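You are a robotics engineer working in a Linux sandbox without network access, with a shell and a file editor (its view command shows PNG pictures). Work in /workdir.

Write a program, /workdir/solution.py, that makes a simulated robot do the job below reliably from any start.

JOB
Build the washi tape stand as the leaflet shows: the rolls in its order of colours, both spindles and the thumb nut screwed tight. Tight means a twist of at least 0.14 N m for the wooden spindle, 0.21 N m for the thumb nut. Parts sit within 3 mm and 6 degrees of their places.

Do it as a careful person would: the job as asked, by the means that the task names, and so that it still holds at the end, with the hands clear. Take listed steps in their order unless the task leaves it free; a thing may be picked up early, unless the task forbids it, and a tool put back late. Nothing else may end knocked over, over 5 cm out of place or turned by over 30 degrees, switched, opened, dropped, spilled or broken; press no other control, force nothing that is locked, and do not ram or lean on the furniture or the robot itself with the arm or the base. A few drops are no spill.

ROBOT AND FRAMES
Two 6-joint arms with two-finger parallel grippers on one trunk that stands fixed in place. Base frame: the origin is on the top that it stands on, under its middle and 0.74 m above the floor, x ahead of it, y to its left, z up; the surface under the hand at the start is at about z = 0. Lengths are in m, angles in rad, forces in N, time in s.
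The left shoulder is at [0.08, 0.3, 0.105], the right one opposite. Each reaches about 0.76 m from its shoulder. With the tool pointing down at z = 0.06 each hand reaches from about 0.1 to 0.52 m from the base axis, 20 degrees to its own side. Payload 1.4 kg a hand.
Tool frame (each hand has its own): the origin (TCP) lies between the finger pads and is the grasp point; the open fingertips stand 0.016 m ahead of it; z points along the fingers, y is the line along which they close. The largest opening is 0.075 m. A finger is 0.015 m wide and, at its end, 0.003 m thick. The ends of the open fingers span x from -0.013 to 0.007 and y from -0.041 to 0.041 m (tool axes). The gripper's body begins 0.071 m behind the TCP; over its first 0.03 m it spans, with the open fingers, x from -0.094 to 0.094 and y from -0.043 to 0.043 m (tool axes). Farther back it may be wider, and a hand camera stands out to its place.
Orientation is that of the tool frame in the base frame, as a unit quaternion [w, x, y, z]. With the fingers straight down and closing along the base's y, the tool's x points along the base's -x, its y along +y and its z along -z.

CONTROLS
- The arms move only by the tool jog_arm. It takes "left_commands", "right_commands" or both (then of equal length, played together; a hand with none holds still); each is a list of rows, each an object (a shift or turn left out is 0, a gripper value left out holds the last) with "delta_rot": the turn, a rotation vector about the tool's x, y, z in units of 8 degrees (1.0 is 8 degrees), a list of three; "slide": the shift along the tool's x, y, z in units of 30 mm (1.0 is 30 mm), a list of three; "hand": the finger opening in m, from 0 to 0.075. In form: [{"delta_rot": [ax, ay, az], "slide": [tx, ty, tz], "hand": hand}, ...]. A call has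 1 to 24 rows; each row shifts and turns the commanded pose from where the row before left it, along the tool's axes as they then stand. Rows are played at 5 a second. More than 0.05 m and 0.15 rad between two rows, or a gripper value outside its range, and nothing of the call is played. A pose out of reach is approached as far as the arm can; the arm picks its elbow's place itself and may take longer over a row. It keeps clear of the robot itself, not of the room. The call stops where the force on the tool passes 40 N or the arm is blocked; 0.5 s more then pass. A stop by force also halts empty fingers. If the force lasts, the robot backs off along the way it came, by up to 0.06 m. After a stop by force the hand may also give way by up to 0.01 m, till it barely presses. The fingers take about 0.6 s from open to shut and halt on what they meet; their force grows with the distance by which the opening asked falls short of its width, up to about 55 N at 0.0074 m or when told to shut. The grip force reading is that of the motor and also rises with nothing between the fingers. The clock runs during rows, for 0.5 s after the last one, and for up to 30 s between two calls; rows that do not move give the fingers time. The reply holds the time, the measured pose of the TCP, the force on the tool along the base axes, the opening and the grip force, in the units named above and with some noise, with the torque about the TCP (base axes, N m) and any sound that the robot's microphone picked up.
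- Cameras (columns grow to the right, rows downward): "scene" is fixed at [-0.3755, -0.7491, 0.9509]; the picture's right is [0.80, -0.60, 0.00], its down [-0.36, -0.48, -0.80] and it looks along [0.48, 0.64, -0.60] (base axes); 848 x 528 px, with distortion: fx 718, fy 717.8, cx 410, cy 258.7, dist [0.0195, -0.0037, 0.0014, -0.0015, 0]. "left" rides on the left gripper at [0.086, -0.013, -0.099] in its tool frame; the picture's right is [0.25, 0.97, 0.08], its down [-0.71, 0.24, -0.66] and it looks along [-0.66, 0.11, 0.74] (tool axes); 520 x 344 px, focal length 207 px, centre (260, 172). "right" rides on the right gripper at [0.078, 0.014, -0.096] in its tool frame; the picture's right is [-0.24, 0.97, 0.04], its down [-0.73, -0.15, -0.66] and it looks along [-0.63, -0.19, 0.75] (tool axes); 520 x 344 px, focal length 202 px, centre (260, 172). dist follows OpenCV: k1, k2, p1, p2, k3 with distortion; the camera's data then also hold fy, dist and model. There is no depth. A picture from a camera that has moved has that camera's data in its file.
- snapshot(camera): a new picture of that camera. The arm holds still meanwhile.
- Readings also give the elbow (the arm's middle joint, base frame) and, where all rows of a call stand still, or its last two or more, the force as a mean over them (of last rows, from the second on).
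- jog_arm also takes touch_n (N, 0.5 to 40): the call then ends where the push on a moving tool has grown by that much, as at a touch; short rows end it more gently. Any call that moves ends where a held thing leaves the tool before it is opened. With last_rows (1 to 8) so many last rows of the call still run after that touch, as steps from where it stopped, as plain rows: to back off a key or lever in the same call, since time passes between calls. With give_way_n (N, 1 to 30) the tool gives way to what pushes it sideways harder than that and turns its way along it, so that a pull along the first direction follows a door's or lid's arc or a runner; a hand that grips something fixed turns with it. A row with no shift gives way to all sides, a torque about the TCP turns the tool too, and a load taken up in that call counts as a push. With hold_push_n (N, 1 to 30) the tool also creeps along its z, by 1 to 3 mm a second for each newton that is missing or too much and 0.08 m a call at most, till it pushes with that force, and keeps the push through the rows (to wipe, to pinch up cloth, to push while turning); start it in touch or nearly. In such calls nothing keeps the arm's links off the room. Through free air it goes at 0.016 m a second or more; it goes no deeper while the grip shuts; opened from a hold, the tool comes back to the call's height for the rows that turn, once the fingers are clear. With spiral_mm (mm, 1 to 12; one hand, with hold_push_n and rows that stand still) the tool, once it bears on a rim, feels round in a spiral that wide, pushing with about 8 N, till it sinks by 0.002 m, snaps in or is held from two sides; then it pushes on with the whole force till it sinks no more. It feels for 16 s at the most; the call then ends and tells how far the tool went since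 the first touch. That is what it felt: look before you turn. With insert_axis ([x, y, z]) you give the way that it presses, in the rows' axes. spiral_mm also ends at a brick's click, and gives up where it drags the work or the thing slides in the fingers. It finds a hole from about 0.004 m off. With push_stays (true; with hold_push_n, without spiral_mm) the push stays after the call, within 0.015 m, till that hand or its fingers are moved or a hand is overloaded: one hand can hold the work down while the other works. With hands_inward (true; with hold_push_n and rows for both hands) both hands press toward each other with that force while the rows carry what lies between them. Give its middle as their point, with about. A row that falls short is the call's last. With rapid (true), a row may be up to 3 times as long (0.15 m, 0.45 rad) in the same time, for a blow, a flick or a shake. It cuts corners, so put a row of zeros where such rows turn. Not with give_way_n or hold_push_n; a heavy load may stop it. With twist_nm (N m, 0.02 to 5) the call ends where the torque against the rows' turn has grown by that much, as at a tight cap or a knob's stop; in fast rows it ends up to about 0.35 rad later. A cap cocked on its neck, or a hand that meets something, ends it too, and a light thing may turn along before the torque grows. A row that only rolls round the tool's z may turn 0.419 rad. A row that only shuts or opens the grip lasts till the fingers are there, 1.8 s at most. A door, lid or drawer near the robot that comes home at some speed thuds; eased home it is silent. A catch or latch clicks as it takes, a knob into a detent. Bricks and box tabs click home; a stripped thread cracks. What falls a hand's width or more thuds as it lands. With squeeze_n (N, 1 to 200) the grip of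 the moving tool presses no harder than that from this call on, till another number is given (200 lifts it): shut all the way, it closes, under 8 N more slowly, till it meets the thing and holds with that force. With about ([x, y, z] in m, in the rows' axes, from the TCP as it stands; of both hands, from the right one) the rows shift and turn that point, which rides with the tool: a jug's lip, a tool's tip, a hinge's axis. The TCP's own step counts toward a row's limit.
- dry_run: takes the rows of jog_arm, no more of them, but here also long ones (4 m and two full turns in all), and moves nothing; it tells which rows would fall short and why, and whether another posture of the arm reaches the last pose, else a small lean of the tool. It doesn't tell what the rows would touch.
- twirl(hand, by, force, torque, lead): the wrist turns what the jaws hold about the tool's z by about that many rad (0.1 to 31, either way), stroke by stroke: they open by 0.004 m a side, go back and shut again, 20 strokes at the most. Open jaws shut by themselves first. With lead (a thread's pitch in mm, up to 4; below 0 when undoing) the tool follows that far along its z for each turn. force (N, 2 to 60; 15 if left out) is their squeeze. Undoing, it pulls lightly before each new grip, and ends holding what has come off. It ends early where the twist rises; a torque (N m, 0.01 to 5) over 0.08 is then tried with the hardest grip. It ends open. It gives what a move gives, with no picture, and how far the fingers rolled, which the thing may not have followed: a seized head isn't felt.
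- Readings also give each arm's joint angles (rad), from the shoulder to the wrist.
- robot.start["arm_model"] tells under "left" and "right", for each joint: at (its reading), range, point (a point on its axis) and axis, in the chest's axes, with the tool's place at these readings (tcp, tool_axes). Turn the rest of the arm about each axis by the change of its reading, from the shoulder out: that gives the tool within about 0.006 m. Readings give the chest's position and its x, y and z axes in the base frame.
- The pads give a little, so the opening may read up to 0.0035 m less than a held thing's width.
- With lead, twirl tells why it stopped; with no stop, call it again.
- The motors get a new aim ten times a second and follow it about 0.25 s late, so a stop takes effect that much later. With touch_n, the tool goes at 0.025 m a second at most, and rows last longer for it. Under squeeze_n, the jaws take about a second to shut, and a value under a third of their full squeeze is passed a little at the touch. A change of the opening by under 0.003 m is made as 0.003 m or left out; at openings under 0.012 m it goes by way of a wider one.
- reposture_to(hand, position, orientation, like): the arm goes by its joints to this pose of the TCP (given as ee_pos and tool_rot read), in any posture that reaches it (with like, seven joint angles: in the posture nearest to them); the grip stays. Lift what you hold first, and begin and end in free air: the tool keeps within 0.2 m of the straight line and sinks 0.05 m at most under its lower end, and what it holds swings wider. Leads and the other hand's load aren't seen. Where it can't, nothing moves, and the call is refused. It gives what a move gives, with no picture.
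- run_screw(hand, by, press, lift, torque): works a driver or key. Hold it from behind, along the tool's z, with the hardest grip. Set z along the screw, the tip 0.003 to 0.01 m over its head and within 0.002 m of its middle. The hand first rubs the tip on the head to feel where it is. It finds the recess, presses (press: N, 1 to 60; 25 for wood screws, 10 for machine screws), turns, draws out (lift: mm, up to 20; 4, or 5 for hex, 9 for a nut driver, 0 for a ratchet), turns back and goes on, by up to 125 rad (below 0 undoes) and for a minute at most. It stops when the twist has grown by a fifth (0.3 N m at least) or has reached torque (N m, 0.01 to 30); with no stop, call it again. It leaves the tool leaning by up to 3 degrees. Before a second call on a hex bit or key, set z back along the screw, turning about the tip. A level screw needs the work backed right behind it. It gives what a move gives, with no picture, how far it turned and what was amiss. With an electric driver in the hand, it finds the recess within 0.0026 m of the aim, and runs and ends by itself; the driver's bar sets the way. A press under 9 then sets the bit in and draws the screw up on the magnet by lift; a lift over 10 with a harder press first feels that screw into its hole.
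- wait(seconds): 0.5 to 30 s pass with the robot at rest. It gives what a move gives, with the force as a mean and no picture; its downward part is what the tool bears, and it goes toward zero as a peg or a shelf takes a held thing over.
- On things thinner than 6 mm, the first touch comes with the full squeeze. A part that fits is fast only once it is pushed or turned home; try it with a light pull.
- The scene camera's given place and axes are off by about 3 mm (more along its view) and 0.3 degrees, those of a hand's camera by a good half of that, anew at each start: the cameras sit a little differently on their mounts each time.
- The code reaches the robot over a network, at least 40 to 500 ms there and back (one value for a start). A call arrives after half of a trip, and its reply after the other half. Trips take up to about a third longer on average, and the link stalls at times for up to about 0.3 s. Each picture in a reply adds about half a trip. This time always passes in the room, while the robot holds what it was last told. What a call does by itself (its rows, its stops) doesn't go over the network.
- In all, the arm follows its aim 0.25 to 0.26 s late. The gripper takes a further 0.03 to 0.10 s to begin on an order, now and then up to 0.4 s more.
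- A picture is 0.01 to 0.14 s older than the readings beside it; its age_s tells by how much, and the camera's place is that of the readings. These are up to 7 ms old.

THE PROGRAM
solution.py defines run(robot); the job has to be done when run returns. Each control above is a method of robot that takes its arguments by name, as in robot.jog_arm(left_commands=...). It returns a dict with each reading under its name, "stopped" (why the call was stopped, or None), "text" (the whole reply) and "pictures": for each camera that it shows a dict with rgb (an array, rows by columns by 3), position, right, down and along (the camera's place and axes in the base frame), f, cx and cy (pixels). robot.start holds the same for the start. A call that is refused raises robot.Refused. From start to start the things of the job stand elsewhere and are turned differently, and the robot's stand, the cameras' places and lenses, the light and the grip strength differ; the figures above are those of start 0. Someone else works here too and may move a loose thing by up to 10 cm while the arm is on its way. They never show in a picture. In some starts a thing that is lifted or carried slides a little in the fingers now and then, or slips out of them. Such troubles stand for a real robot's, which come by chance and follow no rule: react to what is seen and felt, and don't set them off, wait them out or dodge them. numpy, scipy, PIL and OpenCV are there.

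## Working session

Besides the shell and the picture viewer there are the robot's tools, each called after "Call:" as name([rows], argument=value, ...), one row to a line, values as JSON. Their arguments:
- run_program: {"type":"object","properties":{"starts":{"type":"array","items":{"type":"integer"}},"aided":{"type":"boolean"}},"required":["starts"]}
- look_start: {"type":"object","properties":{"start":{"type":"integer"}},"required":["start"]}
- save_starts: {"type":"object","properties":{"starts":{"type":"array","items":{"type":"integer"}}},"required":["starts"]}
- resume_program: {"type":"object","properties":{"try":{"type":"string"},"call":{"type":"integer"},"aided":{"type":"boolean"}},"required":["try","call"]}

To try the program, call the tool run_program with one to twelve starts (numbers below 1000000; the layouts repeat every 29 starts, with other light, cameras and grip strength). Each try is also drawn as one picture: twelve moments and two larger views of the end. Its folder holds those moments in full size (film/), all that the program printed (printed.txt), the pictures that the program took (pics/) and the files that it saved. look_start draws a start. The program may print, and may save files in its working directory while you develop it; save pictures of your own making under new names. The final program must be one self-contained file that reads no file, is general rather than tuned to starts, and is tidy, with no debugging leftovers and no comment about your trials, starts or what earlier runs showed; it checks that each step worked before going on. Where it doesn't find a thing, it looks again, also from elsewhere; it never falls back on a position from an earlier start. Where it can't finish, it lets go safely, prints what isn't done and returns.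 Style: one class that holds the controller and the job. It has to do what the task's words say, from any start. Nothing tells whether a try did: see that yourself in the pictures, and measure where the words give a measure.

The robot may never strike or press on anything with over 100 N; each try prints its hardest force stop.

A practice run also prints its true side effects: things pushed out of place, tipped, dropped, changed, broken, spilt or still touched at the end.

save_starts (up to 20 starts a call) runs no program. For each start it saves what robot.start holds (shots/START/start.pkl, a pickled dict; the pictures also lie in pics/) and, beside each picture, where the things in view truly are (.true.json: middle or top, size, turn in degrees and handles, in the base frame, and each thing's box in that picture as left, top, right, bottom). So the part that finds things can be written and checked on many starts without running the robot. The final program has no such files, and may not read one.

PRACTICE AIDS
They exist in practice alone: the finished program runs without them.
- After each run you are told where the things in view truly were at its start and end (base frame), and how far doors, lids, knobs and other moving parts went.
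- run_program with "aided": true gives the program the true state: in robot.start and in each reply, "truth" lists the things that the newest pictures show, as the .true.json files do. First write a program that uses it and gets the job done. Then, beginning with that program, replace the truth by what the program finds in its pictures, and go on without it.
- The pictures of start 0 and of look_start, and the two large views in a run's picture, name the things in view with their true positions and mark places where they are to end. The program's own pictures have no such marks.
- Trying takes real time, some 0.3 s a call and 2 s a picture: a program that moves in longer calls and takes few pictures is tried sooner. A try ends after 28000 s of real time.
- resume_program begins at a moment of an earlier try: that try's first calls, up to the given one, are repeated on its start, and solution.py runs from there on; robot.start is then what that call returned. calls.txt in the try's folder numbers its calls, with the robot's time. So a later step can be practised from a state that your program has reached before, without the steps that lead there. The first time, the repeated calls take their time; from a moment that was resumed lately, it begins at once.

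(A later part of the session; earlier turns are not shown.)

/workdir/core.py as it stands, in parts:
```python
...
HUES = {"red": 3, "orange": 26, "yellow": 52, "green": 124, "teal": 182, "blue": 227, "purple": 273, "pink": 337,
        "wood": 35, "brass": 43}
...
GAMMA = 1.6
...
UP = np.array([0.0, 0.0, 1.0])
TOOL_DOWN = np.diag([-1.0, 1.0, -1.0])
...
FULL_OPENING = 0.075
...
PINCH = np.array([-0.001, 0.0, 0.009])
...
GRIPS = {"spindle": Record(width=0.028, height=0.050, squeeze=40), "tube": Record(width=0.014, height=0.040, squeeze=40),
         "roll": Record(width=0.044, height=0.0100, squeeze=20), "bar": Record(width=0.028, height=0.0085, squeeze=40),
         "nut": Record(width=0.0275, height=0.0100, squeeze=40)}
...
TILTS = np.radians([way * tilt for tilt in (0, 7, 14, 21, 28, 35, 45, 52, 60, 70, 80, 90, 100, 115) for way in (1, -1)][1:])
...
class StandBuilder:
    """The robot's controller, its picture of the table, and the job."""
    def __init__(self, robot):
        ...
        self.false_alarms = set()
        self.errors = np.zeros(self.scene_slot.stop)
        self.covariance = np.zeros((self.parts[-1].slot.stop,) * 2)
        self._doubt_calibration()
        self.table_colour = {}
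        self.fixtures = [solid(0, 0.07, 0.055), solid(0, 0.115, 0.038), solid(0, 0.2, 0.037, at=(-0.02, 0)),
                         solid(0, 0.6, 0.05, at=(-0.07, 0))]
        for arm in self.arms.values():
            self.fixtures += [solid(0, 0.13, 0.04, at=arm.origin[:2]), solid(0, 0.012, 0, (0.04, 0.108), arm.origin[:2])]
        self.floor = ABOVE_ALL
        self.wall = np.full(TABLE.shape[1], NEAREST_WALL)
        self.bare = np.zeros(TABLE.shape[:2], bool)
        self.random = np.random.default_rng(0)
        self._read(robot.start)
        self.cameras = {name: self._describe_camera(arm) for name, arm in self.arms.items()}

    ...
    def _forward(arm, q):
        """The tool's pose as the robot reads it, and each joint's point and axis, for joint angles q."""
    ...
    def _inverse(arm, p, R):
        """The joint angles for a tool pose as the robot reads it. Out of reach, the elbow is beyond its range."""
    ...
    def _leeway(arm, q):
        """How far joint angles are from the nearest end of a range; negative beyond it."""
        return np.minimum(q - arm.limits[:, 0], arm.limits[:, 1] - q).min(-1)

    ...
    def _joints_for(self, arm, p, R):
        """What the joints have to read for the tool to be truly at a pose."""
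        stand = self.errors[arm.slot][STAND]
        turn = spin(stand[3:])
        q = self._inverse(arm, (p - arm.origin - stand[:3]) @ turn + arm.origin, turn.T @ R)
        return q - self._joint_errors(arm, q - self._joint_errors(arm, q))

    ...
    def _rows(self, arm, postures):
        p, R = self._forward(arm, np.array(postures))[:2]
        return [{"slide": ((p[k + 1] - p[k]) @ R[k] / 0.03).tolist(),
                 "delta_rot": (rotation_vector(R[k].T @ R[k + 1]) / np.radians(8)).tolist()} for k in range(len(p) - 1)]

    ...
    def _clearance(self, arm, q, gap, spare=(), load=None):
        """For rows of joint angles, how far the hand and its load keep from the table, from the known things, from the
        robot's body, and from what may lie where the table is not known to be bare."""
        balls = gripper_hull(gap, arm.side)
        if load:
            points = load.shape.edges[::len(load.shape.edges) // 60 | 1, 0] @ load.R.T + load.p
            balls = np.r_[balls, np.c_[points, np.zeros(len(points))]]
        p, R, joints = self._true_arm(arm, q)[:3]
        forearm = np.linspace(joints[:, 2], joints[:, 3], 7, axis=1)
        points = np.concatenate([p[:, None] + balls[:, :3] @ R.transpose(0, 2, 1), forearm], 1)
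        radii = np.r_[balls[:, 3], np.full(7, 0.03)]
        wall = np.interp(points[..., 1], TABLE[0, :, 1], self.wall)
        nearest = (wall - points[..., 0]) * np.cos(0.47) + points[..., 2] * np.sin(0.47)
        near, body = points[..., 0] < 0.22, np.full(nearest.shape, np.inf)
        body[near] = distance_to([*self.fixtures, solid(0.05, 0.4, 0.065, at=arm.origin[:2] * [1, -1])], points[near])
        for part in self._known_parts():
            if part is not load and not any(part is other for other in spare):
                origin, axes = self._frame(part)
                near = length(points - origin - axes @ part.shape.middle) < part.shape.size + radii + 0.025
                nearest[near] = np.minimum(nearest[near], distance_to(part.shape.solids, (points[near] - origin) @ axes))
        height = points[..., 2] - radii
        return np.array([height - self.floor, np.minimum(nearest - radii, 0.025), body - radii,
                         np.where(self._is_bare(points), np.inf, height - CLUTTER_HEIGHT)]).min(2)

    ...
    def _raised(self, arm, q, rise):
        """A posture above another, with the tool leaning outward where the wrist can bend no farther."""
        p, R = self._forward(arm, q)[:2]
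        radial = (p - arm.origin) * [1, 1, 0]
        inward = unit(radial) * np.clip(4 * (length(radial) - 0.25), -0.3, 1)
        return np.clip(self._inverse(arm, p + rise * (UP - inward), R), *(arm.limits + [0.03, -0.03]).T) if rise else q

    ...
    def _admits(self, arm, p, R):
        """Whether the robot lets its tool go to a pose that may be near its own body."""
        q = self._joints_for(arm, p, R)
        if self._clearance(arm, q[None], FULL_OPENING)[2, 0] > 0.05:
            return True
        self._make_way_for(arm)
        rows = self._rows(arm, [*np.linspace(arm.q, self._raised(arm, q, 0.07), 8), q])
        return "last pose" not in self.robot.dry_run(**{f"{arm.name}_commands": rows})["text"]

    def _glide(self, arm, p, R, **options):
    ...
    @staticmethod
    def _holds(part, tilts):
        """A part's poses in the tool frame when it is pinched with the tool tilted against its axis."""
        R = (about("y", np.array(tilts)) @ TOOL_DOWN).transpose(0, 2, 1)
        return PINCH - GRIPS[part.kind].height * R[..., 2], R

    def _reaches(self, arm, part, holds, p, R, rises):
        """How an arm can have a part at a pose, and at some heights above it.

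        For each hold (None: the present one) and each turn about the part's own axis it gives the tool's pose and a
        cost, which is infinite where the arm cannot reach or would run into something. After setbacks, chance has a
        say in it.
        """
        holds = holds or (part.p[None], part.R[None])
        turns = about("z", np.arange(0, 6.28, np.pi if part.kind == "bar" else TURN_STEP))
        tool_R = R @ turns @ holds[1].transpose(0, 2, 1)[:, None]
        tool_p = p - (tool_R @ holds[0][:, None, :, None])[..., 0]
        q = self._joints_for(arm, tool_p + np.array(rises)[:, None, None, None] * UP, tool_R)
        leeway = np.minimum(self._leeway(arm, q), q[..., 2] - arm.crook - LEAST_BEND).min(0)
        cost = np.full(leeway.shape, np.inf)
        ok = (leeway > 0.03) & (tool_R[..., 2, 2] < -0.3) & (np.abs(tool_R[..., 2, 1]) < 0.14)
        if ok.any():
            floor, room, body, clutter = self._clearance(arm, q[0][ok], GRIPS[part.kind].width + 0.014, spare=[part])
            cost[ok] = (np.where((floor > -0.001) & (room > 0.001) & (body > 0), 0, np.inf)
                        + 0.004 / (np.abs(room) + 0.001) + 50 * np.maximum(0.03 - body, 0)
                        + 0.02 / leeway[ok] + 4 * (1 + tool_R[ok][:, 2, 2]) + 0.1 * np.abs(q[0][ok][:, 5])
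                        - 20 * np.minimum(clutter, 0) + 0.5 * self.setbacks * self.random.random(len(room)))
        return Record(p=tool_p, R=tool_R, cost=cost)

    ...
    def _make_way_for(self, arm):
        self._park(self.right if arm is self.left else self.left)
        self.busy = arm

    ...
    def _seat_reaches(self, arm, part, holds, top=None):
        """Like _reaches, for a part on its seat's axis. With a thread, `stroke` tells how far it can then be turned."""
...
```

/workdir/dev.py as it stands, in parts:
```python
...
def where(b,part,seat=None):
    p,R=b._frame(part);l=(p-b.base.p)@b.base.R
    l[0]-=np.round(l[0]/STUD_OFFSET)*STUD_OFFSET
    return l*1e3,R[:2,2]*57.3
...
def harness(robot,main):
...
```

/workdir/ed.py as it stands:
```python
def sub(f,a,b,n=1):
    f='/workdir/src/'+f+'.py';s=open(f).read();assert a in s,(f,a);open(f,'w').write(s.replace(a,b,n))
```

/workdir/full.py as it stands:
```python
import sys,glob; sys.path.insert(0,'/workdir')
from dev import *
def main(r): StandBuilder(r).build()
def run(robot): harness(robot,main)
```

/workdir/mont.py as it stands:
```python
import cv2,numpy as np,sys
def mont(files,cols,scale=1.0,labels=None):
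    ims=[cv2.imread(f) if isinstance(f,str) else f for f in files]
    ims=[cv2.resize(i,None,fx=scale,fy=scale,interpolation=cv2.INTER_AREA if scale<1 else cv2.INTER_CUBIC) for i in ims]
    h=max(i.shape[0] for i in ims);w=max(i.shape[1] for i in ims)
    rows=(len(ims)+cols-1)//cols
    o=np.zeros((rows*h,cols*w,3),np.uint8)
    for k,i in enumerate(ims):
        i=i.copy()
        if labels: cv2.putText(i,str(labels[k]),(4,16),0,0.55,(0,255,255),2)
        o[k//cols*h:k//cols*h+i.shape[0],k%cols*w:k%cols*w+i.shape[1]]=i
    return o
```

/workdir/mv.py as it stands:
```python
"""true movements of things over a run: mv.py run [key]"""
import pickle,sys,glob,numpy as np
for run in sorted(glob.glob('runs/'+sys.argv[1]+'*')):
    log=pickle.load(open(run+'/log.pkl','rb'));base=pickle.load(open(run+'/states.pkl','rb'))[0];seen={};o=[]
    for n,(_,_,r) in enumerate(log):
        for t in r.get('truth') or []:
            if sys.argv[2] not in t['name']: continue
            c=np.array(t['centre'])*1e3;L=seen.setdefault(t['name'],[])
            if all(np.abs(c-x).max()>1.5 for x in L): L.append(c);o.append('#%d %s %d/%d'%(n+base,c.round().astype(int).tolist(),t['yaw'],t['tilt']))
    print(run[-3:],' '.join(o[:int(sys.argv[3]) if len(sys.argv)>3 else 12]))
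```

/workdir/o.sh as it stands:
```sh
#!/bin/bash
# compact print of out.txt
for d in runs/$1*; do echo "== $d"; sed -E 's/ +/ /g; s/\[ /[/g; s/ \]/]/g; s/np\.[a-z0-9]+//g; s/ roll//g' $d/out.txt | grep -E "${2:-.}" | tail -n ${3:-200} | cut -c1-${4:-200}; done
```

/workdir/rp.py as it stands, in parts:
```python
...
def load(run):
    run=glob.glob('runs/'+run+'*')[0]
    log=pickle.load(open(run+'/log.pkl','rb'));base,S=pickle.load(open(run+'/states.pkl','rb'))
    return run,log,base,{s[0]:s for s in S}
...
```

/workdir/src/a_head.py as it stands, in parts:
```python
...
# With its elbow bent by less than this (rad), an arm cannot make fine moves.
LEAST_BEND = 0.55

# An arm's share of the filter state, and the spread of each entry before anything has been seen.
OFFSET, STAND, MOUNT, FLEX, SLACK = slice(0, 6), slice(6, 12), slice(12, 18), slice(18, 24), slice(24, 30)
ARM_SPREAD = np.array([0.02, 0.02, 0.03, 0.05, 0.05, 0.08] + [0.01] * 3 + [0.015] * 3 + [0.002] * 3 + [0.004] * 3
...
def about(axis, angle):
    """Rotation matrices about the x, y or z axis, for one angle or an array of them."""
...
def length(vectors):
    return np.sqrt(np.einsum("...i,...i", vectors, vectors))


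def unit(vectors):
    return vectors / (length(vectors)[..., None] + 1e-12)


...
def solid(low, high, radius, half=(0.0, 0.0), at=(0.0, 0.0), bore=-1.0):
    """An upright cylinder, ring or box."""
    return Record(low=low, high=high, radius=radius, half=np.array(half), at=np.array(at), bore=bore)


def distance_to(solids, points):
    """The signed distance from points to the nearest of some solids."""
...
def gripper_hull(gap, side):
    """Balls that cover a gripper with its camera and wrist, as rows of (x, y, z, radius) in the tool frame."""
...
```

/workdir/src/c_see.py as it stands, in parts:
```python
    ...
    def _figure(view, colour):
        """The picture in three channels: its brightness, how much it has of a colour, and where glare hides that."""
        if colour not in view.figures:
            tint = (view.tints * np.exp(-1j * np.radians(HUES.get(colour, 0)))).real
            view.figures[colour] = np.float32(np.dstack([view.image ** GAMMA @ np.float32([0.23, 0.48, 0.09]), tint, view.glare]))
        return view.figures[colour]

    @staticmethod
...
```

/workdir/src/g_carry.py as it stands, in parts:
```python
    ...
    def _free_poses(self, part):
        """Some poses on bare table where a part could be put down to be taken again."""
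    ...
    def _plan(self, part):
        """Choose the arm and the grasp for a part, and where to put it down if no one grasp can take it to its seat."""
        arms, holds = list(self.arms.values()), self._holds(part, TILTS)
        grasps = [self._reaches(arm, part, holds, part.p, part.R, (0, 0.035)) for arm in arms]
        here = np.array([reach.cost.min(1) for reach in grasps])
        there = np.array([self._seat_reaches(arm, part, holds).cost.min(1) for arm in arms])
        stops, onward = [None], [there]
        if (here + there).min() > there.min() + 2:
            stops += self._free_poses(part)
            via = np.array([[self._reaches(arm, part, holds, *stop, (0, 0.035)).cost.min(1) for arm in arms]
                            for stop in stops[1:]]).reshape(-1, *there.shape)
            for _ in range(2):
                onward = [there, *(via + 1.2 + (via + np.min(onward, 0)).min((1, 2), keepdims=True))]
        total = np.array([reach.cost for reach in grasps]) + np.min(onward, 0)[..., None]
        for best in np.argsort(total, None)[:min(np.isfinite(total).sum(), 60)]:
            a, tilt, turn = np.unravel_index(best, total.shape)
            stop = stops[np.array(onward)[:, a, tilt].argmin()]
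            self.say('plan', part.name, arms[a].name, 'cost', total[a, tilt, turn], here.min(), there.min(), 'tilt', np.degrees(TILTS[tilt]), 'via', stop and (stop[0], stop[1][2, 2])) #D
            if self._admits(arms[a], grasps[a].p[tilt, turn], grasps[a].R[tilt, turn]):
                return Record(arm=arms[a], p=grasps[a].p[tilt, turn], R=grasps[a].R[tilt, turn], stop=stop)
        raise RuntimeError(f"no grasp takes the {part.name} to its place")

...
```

```bash
cd /workdir && for s in 161 163 150 164 169 158; do ./o.sh 021_start$s 'SETB|caught|tight|Gave|Trace|Error|thud|crack' 14 150; done; python3 g13.py 021_start16[1349] | cut -c1-420
```

```text
== runs/021_start161
#161 310s tightened [0.19 0.23 0.29 0.23 0.36]
#278 535s tightened [0.18 0.26 0.23 0.39]
#844 1334s tightened [0.28 0.32 0.41 0.42]
== runs/021_start163
#158 332s tightened [0.22 0.28 0.43]
#269 538s tightened [0.34 0.41]
#650 1059s SETBACK RuntimeError('the left arm was stopped: stopped in row 1 (left hand): the held thing left the tool; the commanded pose is now the m
#715 1190s tightened [0.34 0.24 0.37 0.36 0.44]
== runs/021_start150
#155 316s tightened [0.25 0.26 0.30 0.22 0.39]
#270 523s tightened [0.28 0.25 0.23 0.42]
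#347 617s caught up blue [8.9 0.4 -0.0] -0.00 0.23 0.97
#472 771s SETBACK RuntimeError('the pink is not where it was')
#636 1042s tightened [0.32 0.39 0.56]
== runs/021_start164
#202 364s tightened [0.26 0.25 0.24 0.26 0.36 0.50]
#322 596s tightened [0.22 0.34 0.32]
#651 1051s tightened [0.18 0.32 0.29 0.33 0.36 0.56]
== runs/021_start169
#176 353s tightened [0.19 0.21 0.20 0.28 0.24 0.35 0.63]
#316 603s tightened [0.17 0.16 0.22 0.23 0.32 0.30 0.45]
#552 868s SETBACK RuntimeError("the left arm would meet the robot's body")
#554 870s SETBACK RuntimeError("the left arm would meet the robot's body")
#569 890s SETBACK RuntimeError("the left arm would meet the robot's body")
#583 907s SETBACK RuntimeError("the left arm would meet the robot's body")
#694 1099s tightened [0.07 0.19 0.32 0.30 0.33 0.41 0.45]
== runs/021_start158
#150 317s tightened [0.26 0.17 0.61]
#283 559s tightened [0.10 0.26 0.22 0.37 0.50]
#696 1195s tightened [0.08 0.20 0.29 0.38 0.42]
021_start161 braL(29,-11) [1, -1]>[1, -3] redR(48,-6) [0, 0]>[1, -2] teaR(38,-13) [1, 0]>[0, -2] oraL(26,6) [0, 0]>[0, -3] bluL(23,23) [0, 0]>[0, -1] yelL(19,-3) [0, -1]>[0, -2] purL(32,24) [1, 0]>[0, 0] greL(47,7) [1, 0]>[1, -2] pinR(17,-18) [0, 0]>[0, -3] keeL(46,15) [1, 0]>[1, 1] thuR(33,-19) [2, -1]>[0, -3]
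021_start163 braL(23,0) [-1, 2]>[-1, 2] redL(18,2) [0, 2]>[-1, 3] teaR(47,5) [0, 3]>[1, 0] oraL(40,-10) [0, 3]>[-1, 1] bluL(21,-12) [-1, 2]>[-3, 2] yelL(46,18) [0, 4]>[0, 3] purL(28,16) [-1, 4]>[-1, 3] greL(8,-7) [-1, 3]>[-3, 3] pinL(14,19) [-1, 3]>[0, 3] keeL(33,31) [0, 5]>[2, 5] thuR(37,-16) [0, 3]>[-1, 2]
021_start164 braL(15,4) [5, -2]>[6, -1] redL(34,-7) [7, -2]>[6, -1] teaL(20,25) [5, 0]>[5, -1] oraL(12,22) [5, -1]>[5, -2] bluL(21,17) [5, -1]>[4, -1] yelL(21,-15) [6, -3]>[6, -1] purL(20,9) [6, -2]>[5, -1] greL(26,-8) [6, -2]>[5, -1] pinL(41,17) [7, -1]>[6, -1] keeL(33,30) [6, 0]>[5, 0] thuL(10,2) [53, -87]>[5, -1]
021_start169 braL(22,27) [-7, -2]>[-7, -2] redL(28,60) [-8, -1]>[-9, -1] teaL(3,48) [-7, -2]>[-8, -2] oraL(19,44) [-7, -2]>[-7, -2] bluL(34,22) [-6, -2]>[-6, -1] yelL(24,12) [-6, -1]>[-5, -2] purL(34,47) [-7, -1]>[-8, 0] greL(45,11) [-5, -2]>[-6, -1] pinL(43,55) [-8, -1]>[-9, 0] keeL(7,59) [-8, -2]>[-8, -2] thuL(12,24) [-6, -2]>[-6, -2]
```

```bash
cd /workdir && export OMP_NUM_THREADS=1; dmesg 2>/dev/null | tail -3; ./o.sh 021_start169 '^(#|TEXT )(5[4-9][0-9]|60[0-9])' 50 170 | grep -v look; python3 - <<'E'
import pickle
log=pickle.load(open('runs/021_start153/log.pkl','rb'))
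for n in range(675,685): print(n,log[n][2]['text'][:330].replace('\n',' | '))
log=pickle.load(open('runs/021_start169/log.pkl','rb'))
for n in range(544,556):
    r=log[n][2];print(n,log[n][0],r.get('left_ee_pos'),r.get('left_joint angles'),[x[:200] for x in r['text'].split('\n') if x and not x.startswith(('left','right','chest','time'))])
E
```

```text
== runs/021_start169
#540 857s first ([-0.4 -0.7 96.9] [2.0 0.0]) [-1.3 0.6 0.1]
#541 858s push 6.00 1 0.00 sunk 6.27 ([0.2 -0.1 90.6] [0.12 0.12]) [2.3 0.1 -0.3] -0.02
#542 859s push 6.00 1 0.00 sunk 5.98 ([-0.0 0.0 84.7] [0.04 0.03]) [2.1 0.2 1.2] 0.00
#543 860s down 81.50 ([0.2 -0.2 84.6] [-0.22 0.22]) [0.2 -0.5 2.1]
#544 860s checked ([-1.1 -0.3 84.5] [-0.33 0.50]) 84.37
#547 862s MOUNTED keeper bar [-0.1 -0.0 83.7] (T [314.0 346.0 78.0] 113 0) (T [314.0 346.0 -5.0] -67 0)
#547 862s == STEP thumb nut
#547 862s plan thumb nut left cost 3.94 2.06 1.88 tilt 7.00 via None
#548 862s plan thumb nut left cost 4.09 2.06 1.88 tilt 0.00 via None
#549 862s plan thumb nut left cost 4.29 2.06 1.88 tilt 7.00 via None
#550 862s plan thumb nut left cost 5.85 2.06 1.88 tilt 14.00 via ([0.17 0.14 0.00] 1.00)
#552 868s SETBACK RuntimeError("the left arm would meet the robot's body")
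#554 870s SETBACK RuntimeError("the left arm would meet the robot's body")
#564 886s find thumb nut 4 1.05 [119.7 243.0 0.0] [-0.00 -0.00 1.00]
#564 886s plan thumb nut left cost 4.50 2.56 1.94 tilt 0.00 via None
#565 886s plan thumb nut left cost 4.87 2.56 1.94 tilt 7.00 via None
#566 886s plan thumb nut left cost 6.58 2.56 1.94 tilt -7.00 via ([0.24 0.10 0.00] 1.00)
#567 886s plan thumb nut left cost 6.60 2.56 1.94 tilt 14.00 via ([0.19 0.09 0.00] 1.00)
#569 890s SETBACK RuntimeError("the left arm would meet the robot's body")
#579 903s find thumb nut 4 0.97 [119.5 243.0 -0.0] [0.00 -0.00 1.00]
#579 903s plan thumb nut left cost 4.80 2.49 2.04 tilt 0.00 via None
#580 903s plan thumb nut left cost 4.84 2.49 2.04 tilt 7.00 via None
#581 903s plan thumb nut left cost 5.55 2.49 2.04 tilt 7.00 via None
#583 907s SETBACK RuntimeError("the left arm would meet the robot's body")
#593 920s find thumb nut 4 0.98 [119.7 243.2 0.0] [0.00 -0.00 1.00]
#593 920s plan thumb nut left cost 4.93 2.73 2.01 tilt 0.00 via None
#594 920s plan thumb nut left cost 5.21 2.73 2.01 tilt 7.00 via None
#595 920s plan thumb nut left cost 6.30 2.73 2.01 tilt 7.00 via None
#596 920s plan thumb nut left cost 7.03 2.73 2.01 tilt 28.00 via ([0.14 0.12 0.00] 1.00)
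#607 932s seized 26.80 [-6.0 0.0 18.3] [-1.1 -1.4 2.4]
675 taken
676 left hand would fall short: row 8 (row 8: the arm would meet the robot's body; short by 0.035 m and 0.0 rad; no clear posture reaches the last pose from here; it does with the tool turned by [-0.297, 0.419, -0.035] rad about the base axes)
677 left hand would fall short: row 8 (row 8: the arm would meet the robot's body; short by 0.04 m and 0.0 rad; no clear posture reaches the last pose from here)
678 left hand would fall short: row 8 (row 8: the arm would meet the robot's body; short by 0.032 m and 0.0 rad; no clear posture reaches the last pose from here; it does with the tool turned by [-0.524, 0.087, -0.017] rad about the base axes)
679 left hand would fall short: row 8 (row 8: the arm would meet the robot's body; short by 0.035 m and 0.0 rad; no clear posture reaches the last pose from here)
680 left hand would fall short: row 8 (row 8: the arm would meet the robot's body; short by 0.037 m and 0.0 rad; no clear posture reaches the last pose from here)
681 left hand would fall short: row 8 (row 8: the arm would meet the robot's body; short by 0.028 m and 0.0 rad; no clear posture reaches the last pose from here; it does with the tool turned by [-0.262, 0.035, -0.017] rad about the base axes)
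682 left hand would fall short: row 8 (row 8: the arm would meet the robot's body; short by 0.056 m and 0.0 rad; no clear posture reaches the last pose from here)
683 left hand would fall short: row 8 (row 8: the arm would meet the robot's body; short by 0.026 m and 0.0 rad; no clear posture reaches the last pose from here; it does with the tool turned by [-0.209, -0.14, 0.07] rad about the base axes)
684 left hand would fall short: row 8 (row 8: the arm would meet the robot's body; short by 0.014 m and 0.0 rad; another posture of the arm reaches the last pose)
544 snapshot None None ['taken']
545 jog_arm [0.316, 0.344, 0.092] [-0.052, -0.005, 0.0, 1.951, 1.183, 1.504, -1.26] []
546 jog_arm [0.3162, 0.3437, 0.1143] [-0.049, -0.012, 0.0, 1.871, 1.272, 1.504, -1.26] []
547 snapshot None None ['taken']
548 dry_run None None []
549 dry_run None None []
550 dry_run None None []
551 dry_run None None ['every row is in reach']
552 jog_arm [0.1263, 0.2377, 0.079] [0.262, -0.332, 0.0, 2.375, 1.353, 1.401, 0.358] []
553 jog_arm [0.1264, 0.2378, 0.079] [0.26, -0.332, 0.0, 2.375, 1.353, 1.401, 0.358] []
554 jog_arm [0.1264, 0.2378, 0.079] [0.26, -0.332, 0.0, 2.375, 1.353, 1.401, 0.358] []
555 jog_arm [0.1264, 0.2378, 0.079] [0.26, -0.332, 0.0, 2.375, 1.353, 1.401, 0.358] []
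```

```bash
cd /workdir && export OMP_NUM_THREADS=1; python3 - <<'E'
import pickle,numpy as np
log=pickle.load(open('runs/021_start169/log.pkl','rb'))
for n in [548,549,550,552,553,554,555,556,557,569,570,571,583,598,599,600]:
    r=log[n][2];print(n,log[n][0],len(log[n][1].get('left_commands',[])),r.get('left_ee_pos'),r.get('left_joint angles'),r.get('left_finger_gap'),[x[:250] for x in r['text'].split('\n') if 'short' in x or 'meet' in x])
print(log[552][2]['text'])
E
python3 - <<'E'
import cv2,glob
a=cv2.imread(sorted(glob.glob('/workdir/runs/021_start153/film/*'))[0]);print(a.shape,sorted(glob.glob('/workdir/runs/021_start153/film/*')))
b=cv2.imread(sorted(glob.glob('/workdir/runs/021_start169/film/*'))[0])
import numpy as np
cv2.imwrite('/workdir/tmp/m1.jpg',cv2.resize(np.hstack([a[:450,:420],b[:450,:420]]),None,fx=1.5,fy=1.5))
E
```

```text
548 dry_run 8 None None None ["left hand would fall short: row 8 (row 8: the arm would meet the robot's body; short by 0.034 m and 0.0 rad; no clear posture reaches the last pose from here; it does with the tool turned by [-0.035, 0.262, -0.017] rad about the base axes)"]
549 dry_run 8 None None None ["left hand would fall short: row 8 (row 8: the arm would meet the robot's body; short by 0.053 m and 0.0 rad; no clear posture reaches the last pose from here; it does with the tool turned by [-0.035, 0.262, -0.017] rad about the base axes)"]
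550 dry_run 8 None None None ["left hand would fall short: row 8 (row 8: the arm would meet the robot's body; short by 0.055 m and 0.0 rad; no clear posture reaches the last pose from here; it does with the tool turned by [-0.105, 0.244, -0.017] rad about the base axes)"]
552 jog_arm 12 [0.1263, 0.2377, 0.079] [0.262, -0.332, 0.0, 2.375, 1.353, 1.401, 0.358] 0.0415 ["left hand out of reach, approached as far as the arm can: row 12 (row 12: the arm would meet the robot's body; short by 0.025 m and 0.017 rad)"]
553 jog_arm 1 [0.1264, 0.2378, 0.079] [0.26, -0.332, 0.0, 2.375, 1.353, 1.401, 0.358] 0.0415 []
554 jog_arm 3 [0.1264, 0.2378, 0.079] [0.26, -0.332, 0.0, 2.375, 1.353, 1.401, 0.358] 0.0415 ["left hand out of reach, approached as far as the arm can: row 1 (row 1: the arm would meet the robot's body; short by 0.017 m and 0.017 rad)"]
555 jog_arm 1 [0.1264, 0.2378, 0.079] [0.26, -0.332, 0.0, 2.375, 1.353, 1.401, 0.358] 0.0415 []
556 jog_arm 3 [0.1261, 0.2383, 0.1181] [0.253, -0.367, 0.0, 2.239, 1.517, 1.401, 0.354] 0.0415 []
557 jog_arm 18 [0.2469, 0.3947, 0.1736] [-0.656, -0.508, 0.0, 2.044, 1.311, 1.602, 1.602] 0.0745 []
569 jog_arm 7 [0.1361, 0.2222, 0.0794] [0.401, -0.417, 0.0, 2.37, 1.302, 1.473, 0.627] 0.0413 ["left hand out of reach, approached as far as the arm can: row 6 (row 6: the arm would meet the robot's body; short by 0.009 m and 0.035 rad)"]
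570 jog_arm 1 [0.136, 0.2223, 0.0794] [0.401, -0.417, 0.0, 2.37, 1.304, 1.473, 0.627] 0.0413 []
571 jog_arm 3 [0.1364, 0.2221, 0.1164] [0.403, -0.421, 0.0, 2.225, 1.456, 1.473, 0.625] 0.0413 []
583 jog_arm 7 [0.1288, 0.2316, 0.0636] [0.419, -0.461, 0.0, 2.449, 1.237, 1.471, 0.426] 0.0411 ["left hand out of reach, approached as far as the arm can: row 7 (row 7: the arm would meet the robot's body; short by 0.013 m and 0.052 rad)"]
598 jog_arm 5 [0.1286, 0.2407, 0.0568] [0.117, -0.087, 0.0, 2.405, 1.292, 1.332, 0.276] 0.0409 []
599 snapshot 0 None None None []
600 jog_arm 2 [0.1274, 0.241, 0.0287] [0.112, -0.016, 0.0, 2.475, 1.155, 1.332, 0.281] 0.0409 []
time: 868.1
left_ee_pos: [0.1263, 0.2377, 0.079]
left_tool_rot: [-0.146, -0.059, 0.987, -0.042]
left_wrist_force: [1.7, 0.3, 1.1]
left_moment: [0.03, 0.02, -0.05]
left_finger_gap: 0.0415
left_finger_force: 0.0
left_joint angles: [0.262, -0.332, 0.0, 2.375, 1.353, 1.401, 0.358]
left_elbow: [-0.0041, 0.3171, 0.3553]
left hand out of reach, approached as far as the arm can: row 12 (row 12: the arm would meet the robot's body; short by 0.025 m and 0.017 rad)
right_ee_pos: [0.1555, -0.4796, 0.2399]
right_tool_rot: [0.18, 0.511, 0.834, -0.106]
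right_wrist_force: [-0.7, 0.0, 0.3]
right_moment: [-0.02, 0.0, -0.01]
right_finger_gap: 0.0748
right_finger_force: 0.0
right_joint angles: [-1.087, -0.363, 0.0, 1.653, 1.429, 1.569, 0.014]
right_elbow: [0.026, -0.2351, 0.3521]
left joints allow a turn about the tool's z of: [0.349, 0.0]
chest position: [0.0001, -0.0, 0.1051]
chest axes: [[1.0, 0.0, 0.0], [0.0, 1.0, 0.0], [0.0, 0.0, 1.0]]
(400, 640, 3) ['/workdir/runs/021_start153/film/00_0s.png', '/workdir/runs/021_start153/film/01_21s.png', '/workdir/runs/021_start153/film/02_93s.png', '/workdir/runs/021_start153/film/03_126s.png', '/workdir/runs/021_start153/film/04_181s.png', '/workdir/runs/021_start153/film/05_228s.png', '/workdir/runs/021_start153/film/06_318s.png', '/workdir/runs/021_start153/film/07_392s.png', '/workdir/runs/021_start153/film/08_545s.png', '/workdir/runs/021_start153/film/09_674s.png', '/workdir/runs/021_start153/film/10_879s.png', '/workdir/runs/021_start153/film/11_925s.png']
```

View /workdir/tmp/m1.jpg

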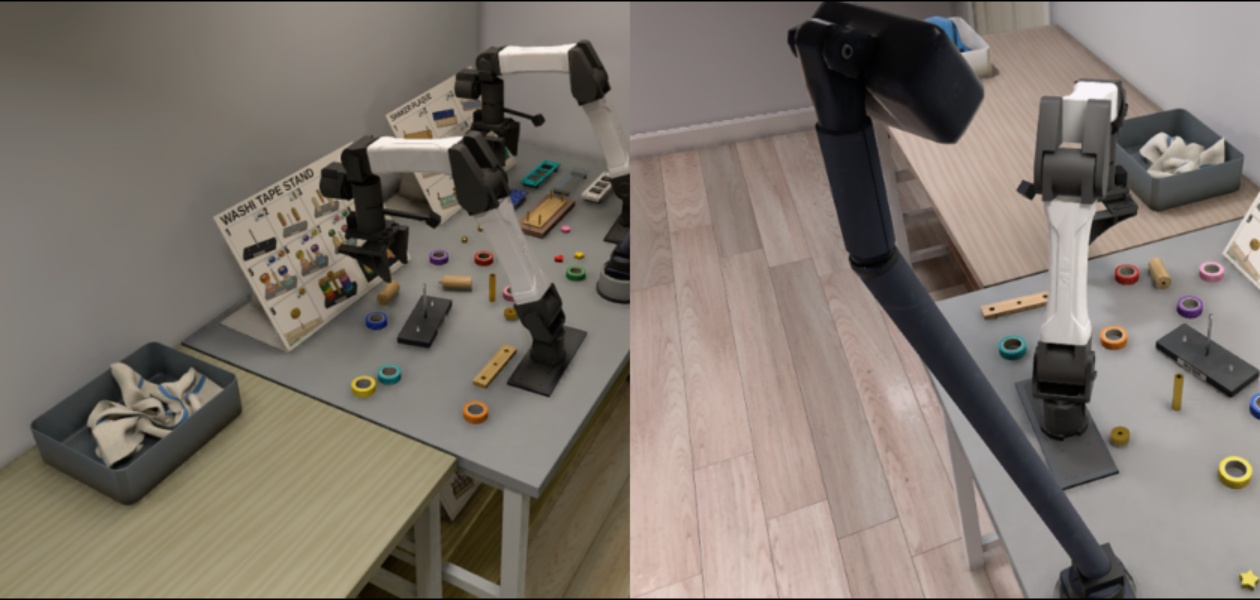

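```bash
cd /workdir && cat > solution.py <<'E'
import sys,glob,re; sys.path.insert(0,'/workdir')
from dev import *
def main(r):
    b=StandBuilder(r);arm=b.left;rng=np.random.default_rng(int(r.start['left_ee_pos'][0]*1e5));out=[]
    while len(out)<450:
        az,reach,z,tilt,lean,roll=rng.uniform([-1.0,0.05,0.015,-0.5,-0.3,-2],[1.2,0.17,0.13,0.3,0.3,2])
        T=about('z',az);p=arm.origin*[1,1,0]+reach*T[:,0]+z*UP;R=T@about('y',-tilt)@about('x',lean)@about('z',roll)@TOOL_DOWN
        q=b._inverse(arm,np.array([p+0.13*T[:,0],p]),np.array([R,R]))
        if b._leeway(arm,q).min()<0.03: continue
        c=b._clearance(arm,q[1:],0.045)[2,0]
        if not -0.005<c<0.07: continue
        rows=b._rows(arm,[*np.linspace(arm.q,q[0],3),q[1]]);rows[0]['hand']=0.045
        out.append((q[1],r.dry_run(left_commands=rows)['text']))
    pickle.dump(out,open('dry.pkl','wb'))
def run(robot): harness(robot,main)
E
```

```text
(no output)
```

Call:
run_program(starts=[153], aided=true)

```text
start 153: the program ran to its end; ended at 62 s after 450 calls; force stops 0; side effects: none; picture: runs/022_start153/film.png
truly, at the start (base frame, m): iron stand base middle [0.33, 0.302, 0.045], turned -80.0 degrees; brass tube middle [0.241, 0.16, 0.026], turned -116.0 degrees; red dotty washi roll middle [0.325, 0.02, 0.002], turned 93.0 degrees; orange dotty washi roll middle [0.118, 0.511, 0.002], turned -73.0 degrees; yellow dotty washi roll middle [0.337, 0.536, 0.002], turned 77.0 degrees; green dotty washi roll middle [0.11, -0.01, 0.002], turned 49.0 degrees; teal dotty washi roll middle [0.311, 0.484, 0.002], turned 54.0 degrees; blue dotty washi roll middle [0.423, 0.344, 0.002], turned 10.0 degrees; purple dotty washi roll middle [0.421, 0.061, 0.002], turned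 -132.0 degrees; pink dotty washi roll middle [0.206, 0.126, 0.002], turned 142.0 degrees; keeper bar middle [0.141, 0.371, -0.001], turned 86.0 degrees; wooden spindle middle [0.336, 0.149, 0.008], turned 21.0 degrees; wooden spindle middle [0.449, 0.243, 0.008], turned -85.0 degrees; thumb nut middle [0.181, 0.201, 0.001], turned -179.0 degrees; starry backing board middle [0.381, -0.246, 0.01], turned -94.0 degrees; shaker plaque leaflet middle [0.571, -0.3, 0.127], turned -94.0 degrees
truly, at the end (base frame, m): iron stand base middle [0.33, 0.302, 0.045], turned -80.0 degrees; brass tube middle [0.241, 0.16, 0.026], turned -116.0 degrees; red dotty washi roll middle [0.325, 0.02, 0.002], turned 93.0 degrees; orange dotty washi roll middle [0.118, 0.511, 0.002], turned -73.0 degrees; yellow dotty washi roll middle [0.337, 0.536, 0.002], turned 77.0 degrees; green dotty washi roll middle [0.11, -0.01, 0.002], turned 49.0 degrees; teal dotty washi roll middle [0.311, 0.484, 0.002], turned 54.0 degrees; blue dotty washi roll middle [0.423, 0.344, 0.002], turned 10.0 degrees; purple dotty washi roll middle [0.421, 0.061, 0.002], turned -132.0 degrees; pink dotty washi roll middle [0.206, 0.126, 0.002], turned 142.0 degrees; keeper bar middle [0.141, 0.371, -0.001], turned 86.0 degrees; wooden spindle middle [0.336, 0.149, 0.008], turned 21.0 degrees; wooden spindle middle [0.449, 0.243, 0.008], turned -85.0 degrees; thumb nut middle [0.181, 0.201, 0.001], turned -179.0 degrees; starry backing board middle [0.381, -0.246, 0.01], turned -94.0 degrees; shaker plaque leaflet middle [0.571, -0.3, 0.127], turned -94.0 degrees
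```

```bash
cd /workdir && cp full.py solution.py && export OMP_NUM_THREADS=1 && cat > g14.py <<'E'
from dev import *
import re,collections
from scipy.optimize import minimize
D=pickle.load(open('runs/022_start153/dry.pkl','rb'))
b=StandBuilder(Record(start=pickle.load(open('shots/8/start.pkl','rb'))));arm=b.left
print(collections.Counter(re.sub(r'[-\d.]+','',t)[:90] for q,t in D))
D=[(q,t) for q,t in D if 'every row' in t or 'meet' in t]
q=np.array([d[0] for d in D]);y=np.array(['meet' in d[1] for d in D])
c=b._clearance(arm,q,0.045)[2]
for lo in np.arange(-0.005,0.07,0.005): m=(c>=lo)&(c<lo+.005);print('%d:%d/%d'%(round(lo*1e3),y[m].sum(),m.sum()),end=' ')
print()
p,R,J=b._forward(arm,q)[:3];balls=gripper_hull(0.045,1)
P=p[:,None]+balls[:,:3]@R.transpose(0,2,1);rad=balls[:,3]
cam=np.zeros(len(rad));cam[3:9]=1
def f(x):
    r=rad+x[0]*cam
    d1=distance_to([solid(0,x[1],x[2],at=arm.origin[:2]),solid(0,0.012,0,(0.04,0.108),arm.origin[:2])],P)
    u=unit(J[:,2]-J[:,1]);v=P-J[:,1][:,None];s=np.clip(np.sum(v*u[:,None],-1),0,0.26)
    d2=length(v-s[...,None]*u[:,None])-x[3]
    d3=length(v)-x[4]
    return np.array([(d-r).min(1) for d in (d1,d2,d3)])
def loss(x):
    d=f(x).min(0)-x[5]
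    return np.logaddexp(0,np.where(y,1,-1)*d/0.002).sum()
best=min((minimize(loss,np.array([0,h,0.04,0.035,0.045,0.02]),method='Powell',options=dict(xtol=1e-4,maxfev=1500,direc=np.eye(6)*0.005)) for h in (0.07,0.12)),key=lambda r:r.fun)
print(best.x*1e3,best.fun)
c=f(best.x).min(0)
for lo in np.arange(-0.005,0.07,0.005): m=(c>=lo)&(c<lo+.005);print('%d:%d/%d'%(round(lo*1e3),y[m].sum(),m.sum()),end=' ')
print(np.bincount(f(best.x).argmin(0)[y]))
E
python3 g14.py
```

```text
Counter({'every row is in reach': 267, "left hand would fall short: row  (row : the arm would meet the robot's body; short by  m a": 183})
-5:37/40 0:34/36 5:31/41 10:34/43 15:19/23 20:8/21 25:13/39 30:5/28 35:0/26 40:1/33 45:1/32 50:0/15 55:0/32 60:0/21 65:0/20 70:0/0 
[-22.93  82.94  48.63  26.07  42.33  11.  ] 84.94534730280908
-5:35/35 0:21/23 5:23/36 10:14/33 15:5/35 20:1/31 25:1/28 30:0/26 35:0/25 40:0/32 45:0/28 50:0/13 55:0/14 60:0/5 65:0/3 70:0/0 [ 21  24 138]
```

```bash
cd /workdir && export OMP_NUM_THREADS=1 && python3 - <<'E'
from ed import sub
sub('e_move','''        """Whether the robot lets its tool go to a pose that may be near its own body."""
        q = self._joints_for(arm, p, R)
        if self._clearance(arm, q[None], FULL_OPENING)[2, 0] > 0.05:
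            return True
        self._make_way_for(arm)
        rows = self._rows(arm, [*np.linspace(arm.q, self._raised(arm, q, 0.07), 8), q])
        return "last pose" not in self.robot.dry_run(**{f"{arm.name}_commands": rows})["text"]
''','''        """Whether the robot lets its tool come down to a pose that may be near its own body."""
        for q in self._joints_for(arm, p + np.outer([0, 0.04, 0.02], UP), R):
            if self._clearance(arm, q[None], FULL_OPENING)[2, 0] < 0.03:
                self._make_way_for(arm)
                rows = self._rows(arm, [*np.linspace(arm.q, self._raised(arm, q, 0.07), 8), q])
                if "last pose" in self.robot.dry_run(**{f"{arm.name}_commands": rows})["text"]:
                    return False
        return True
''')
sub('e_move','body - radii,','body - radii - BODY_MARGIN,')
sub('e_move','(body > 0)','(body > -BODY_MARGIN)')
sub('e_move','np.maximum(0.03 - body, 0)','np.maximum(0.01 - body, 0)')
sub('a_head','''LEAST_BEND = 0.55
''','''LEAST_BEND = 0.55
# About how far the robot keeps its hands from its own body.
BODY_MARGIN = 0.02
''')
sub('b_ctrl','solid(0, 0.13, 0.04, at=arm.origin[:2])','solid(0, 0.14, 0.04, at=arm.origin[:2])')
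sub('e_move','''    def _holds(part, tilts):
        """A part's poses in the tool frame when it is pinched with the tool tilted against its axis."""
        R = (about("y", np.array(tilts)) @ TOOL_DOWN).transpose(0, 2, 1)
        return PINCH - GRIPS[part.kind].height * R[..., 2], R
''','''    def _holds(part, shifts=(0.0,)):
        """A part's poses in the tool frame when it is pinched at each tilt, and at some shifts from its middle."""
        R = (about("y", np.tile(TILTS, len(shifts))) @ TOOL_DOWN).transpose(0, 2, 1)
        return PINCH - GRIPS[part.kind].height * R[..., 2] - np.repeat(shifts, len(TILTS))[:, None] * R[..., 0], R
''')
sub('h_mount','self._holds(part, TILTS)','self._holds(part)')
sub('g_carry','''        arms, holds = list(self.arms.values()), self._holds(part, TILTS)
        grasps = [self._reaches(arm, part, holds, part.p, part.R, (0, 0.035)) for arm in arms]
        here = np.array([reach.cost.min(1) for reach in grasps])
        there = np.array([self._seat_reaches(arm, part, holds).cost.min(1) for arm in arms])
        stops, onward = [None], [there]
        if (here + there).min() > there.min() + 2:
            stops += self._free_poses(part)
            via = np.array([[self._reaches(arm, part, holds, *stop, (0, 0.035)).cost.min(1) for arm in arms]
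                            for stop in stops[1:]]).reshape(-1, *there.shape)
''','''        shifts = (0, 0.025, -0.025, 0.05, -0.05) if part.kind == "bar" else (0,)
        arms, holds = list(self.arms.values()), self._holds(part, shifts)
        off_centre = 20 * np.repeat(np.abs(shifts), len(TILTS))
        grasps = [self._reaches(arm, part, holds, part.p, part.R, (0, 0.035)) for arm in arms]
        here = np.array([reach.cost.min(1) for reach in grasps])
        there = np.where(off_centre, np.inf, [self._seat_reaches(arm, part, holds).cost.min(1) for arm in arms])
        stops, onward = [None], [there]
        if self.setbacks or (here + there).min() > there.min() + 2:
            stops += self._free_poses(part)
            via = np.array([[self._reaches(arm, part, holds, *stop, (0, 0.035)).cost.min(1) for arm in arms]
                            for stop in stops[1:]]).reshape(-1, *there.shape) + off_centre
''')
sub('g_carry','np.degrees(TILTS[tilt])','np.degrees(TILTS[tilt % len(TILTS)]), shifts[tilt // len(TILTS)]')
s=open('src/g_carry.py').read().replace('a, tilt, turn','a, hold, turn').replace('a, tilt]','a, hold]').replace('[tilt, turn]','[hold, turn]').replace('[tilt %','[hold %').replace('[tilt //','[hold //')
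open('src/g_carry.py','w').write(s)
sub('c_see','''        if colour not in view.figures:
            tint = (view.tints * np.exp(-1j * np.radians(HUES.get(colour, 0)))).real
            view.figures[colour] = np.float32(np.dstack([view.image ** GAMMA @ np.float32([0.23, 0.48, 0.09]), tint, view.glare]))
''','''        if colour not in view.figures:
            brightness = view.image ** GAMMA @ np.float32([0.23, 0.48, 0.09])
            tint = (view.tints * np.exp(-1j * np.radians(HUES.get(colour, 0)))).real
            view.figures = {colour: np.float32(np.dstack([brightness, tint, view.glare]))}
''')
E
python3 build.py; ./o.sh 021_start163 '^(#|TEXT )(6[3-6][0-9]) ' 50 150; python3 mv.py 021_start163 nut 30;  python3 mv.py 021_start164 nut 3; ./o.sh 021_start164 'find thumb|thumb +0' 5;  ./o.sh 021_start150 '^#(47[0-9]|48[0-5]) ' 50 150; python3 mv.py 021_start150 'pink dotty' 3
```

```text
unused own in _relative_motion
unused margin in _travel
unused self in _tool_for
== runs/021_start163
#632 1026s look 4 base 0.97 () held 0.89 [-2.3 -0.6 21.9] [-5.9 -0.0]
#634 1027s look 2 base 0.95 ((pink r 0.00) (keeper 0.56)) held 0.94 [-1.5 -0.1 21.3] [-6.2 -0.1]
#641 1035s lined up 6 ([0.7 0.8 103.0] [-0.16 -0.39])
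#642 1036s first ([0.8 1.0 101.2] [0.19 -0.68]) [-1.1 1.9 1.1]
#643 1041s push 3.00 22 0.00 sunk 1.54 ([-0.1 2.4 99.6] [-0.64 -0.70]) [3.3 -2.0 2.4] 0.03
#645 1052s push 4.00 22 -3.93 sunk 1.21 ([-1.5 2.7 98.4] [0.55 -0.54]) [0.8 -0.6 1.6] 0.05
#646 1052s push -7.00 1 0.00 sunk -1.01 ([-1.1 1.0 99.5] [0.56 -0.65]) [0.8 0.3 -6.2] 0.01
#647 1054s screw left 0.00 75.00
#649 1056s look 4 base 0.95 ()
TEXT 650 ['stopped in row 1 (left hand): the held thing left the tool; the commanded pose is now the measured one']
#650 1059s SETBACK RuntimeError('the left arm was stopped: stopped in row 1 (left hand): the held thing left the tool; the commanded pose is now the m
#660 1074s screw left -7.00 225.00
#662 1077s look 7 base 0.96 ((brass 0.59))
#665 1082s look 4 base 0.96 ()
#667 1089s stroke 0 3.91 z 98.55 twist 0.06 [2.8 -1.9 0.8] (T [394.0 43.0 97.0] 99 0)
163 #0 [379, -163, 7] -26/0 #612 [380, -163, 39] -26/0 #613 [174, -77, 33] 41/0 #615 [173, -77, 14] 41/1 #616 [173, -77, 7] 41/0 #630 [172, -76, 39] 41/0 #631 [394, 43, 120] -174/0 #633 [391, 44, 108] -173/0 #637 [393, 42, 109] -173/0 #639 [394, 41, 111] -173/1 #643 [394, 43, 105] -174/0 #672 [394, 43, 103] -126/0 #687 [394, 43, 101] -78/0 #702 [394, 43, 99] -32/0
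164 #0 [156, -59, 4] -114/0 #70 [109, 25, 4] -117/0 #581 [110, 25, 37] -117/0
== runs/021_start164
#73 146s look 7 base 0.75 ((thumb 0.00) (blue r 0.60))
#82 159s look 5 base 0.96 ((thumb 0.00)) held 0.62 [-36.1 0.7 45.8] [39.8 -0.2]
#90 173s look 6 base 0.93 ((thumb 0.00))
#92 175s look 6 base 0.88 ((thumb 0.00))
#213 383s find thumb nut 4 1.08 [115.0 25.0 -0.0] [0.00 -0.00 1.00]
== runs/021_start150
#470 770s look 1 base None ()
#472 771s look 0 base None ((pink r 0.00))
#472 771s SETBACK RuntimeError('the pink is not where it was')
#482 789s find pink 4 0.41 [499.6 -138.1 0.0] [0.00 -0.00 1.00]
150 #0 [496, -137, -2] 71/0 #521 [497, -139, -2] 71/0 #522 [496, -140, 28] 71/1
```

```bash
cd /workdir && export OMP_NUM_THREADS=1; python3 - <<'E'
import pickle,numpy as np
log=pickle.load(open('runs/021_start163/log.pkl','rb'))
for n in range(646,653):
    r=log[n][2];print(n,log[n][0],log[n][1].get('left_commands',[{}])[0].get('hand'),r.get('time'),r.get('left_ee_pos'),r.get('left_finger_gap'),r.get('left_finger_force'),r.get('left_wrist_force'))
E
./o.sh 021_start150 '^#(4[89][0-9]|5[012][0-9]) ' 14 150; python3 ov.py '021_start150:470,472,513,515' 2 0.6
```

```text
646 jog_arm None 1052.5 [0.39, 0.0406, 0.1209] 0.027 34.5 [0.8, 0.3, -6.2]
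647 jog_arm 0.0405 1053.7 [0.3911, 0.0414, 0.1279] 0.0408 0.2 [0.0, -0.3, -0.8]
648 jog_arm None 1055.6 [0.3925, 0.0299, 0.1181] 0.0408 0.0 [-0.2, -0.5, 0.2]
649 snapshot None None None None None None
650 jog_arm 0.0 1058.6 [0.3923, 0.019, 0.1173] 0.0 24.0 [-2.6, -2.9, -0.3]
651 jog_arm 0.0405 1060.0 [0.3924, 0.0161, 0.1169] 0.0399 0.1 [1.6, -0.5, 0.1]
652 jog_arm None 1060.9 [0.3971, 0.0119, 0.1268] 0.0399 0.1 [-0.1, 0.7, 0.0]
== runs/021_start150
#482 789s find pink 4 0.41 [499.6 -138.1 0.0] [0.00 -0.00 1.00]
#510 841s find pink 17 2.76 [497.6 -139.0 0.0] [-0.00 0.00 1.00]
#510 841s plan pink right cost 1.57 0.44 0.64 tilt -21.00 via None
#513 850s look 1 base None ()
#515 852s look 0 base None ((pink r 0.00))
#521 859s seized 43.10 [1.8 0.0 17.8] [-2.7 -1.4 -0.4]
#524 863s look 6 base 0.87 ((pink r 0.00)) held 0.00 [2.2 0.0 17.2] [-19.9 -0.0]
#525 863s look 6 base 0.87 ((pink r 0.00)) held 0.00 [2.2 0.0 17.3] [-19.9 -0.0]
#526 863s look 6 base 0.86 ((pink r 0.00)) held 0.00 [2.1 0.0 17.4] [-19.9 -0.0]
#528 865s look 7 base 0.94 () held 0.88 [5.0 0.2 14.6] [-20.5 -0.2]
#529 866s lined up 1 ([0.8 -0.0 94.1] [0.07 0.62])
```

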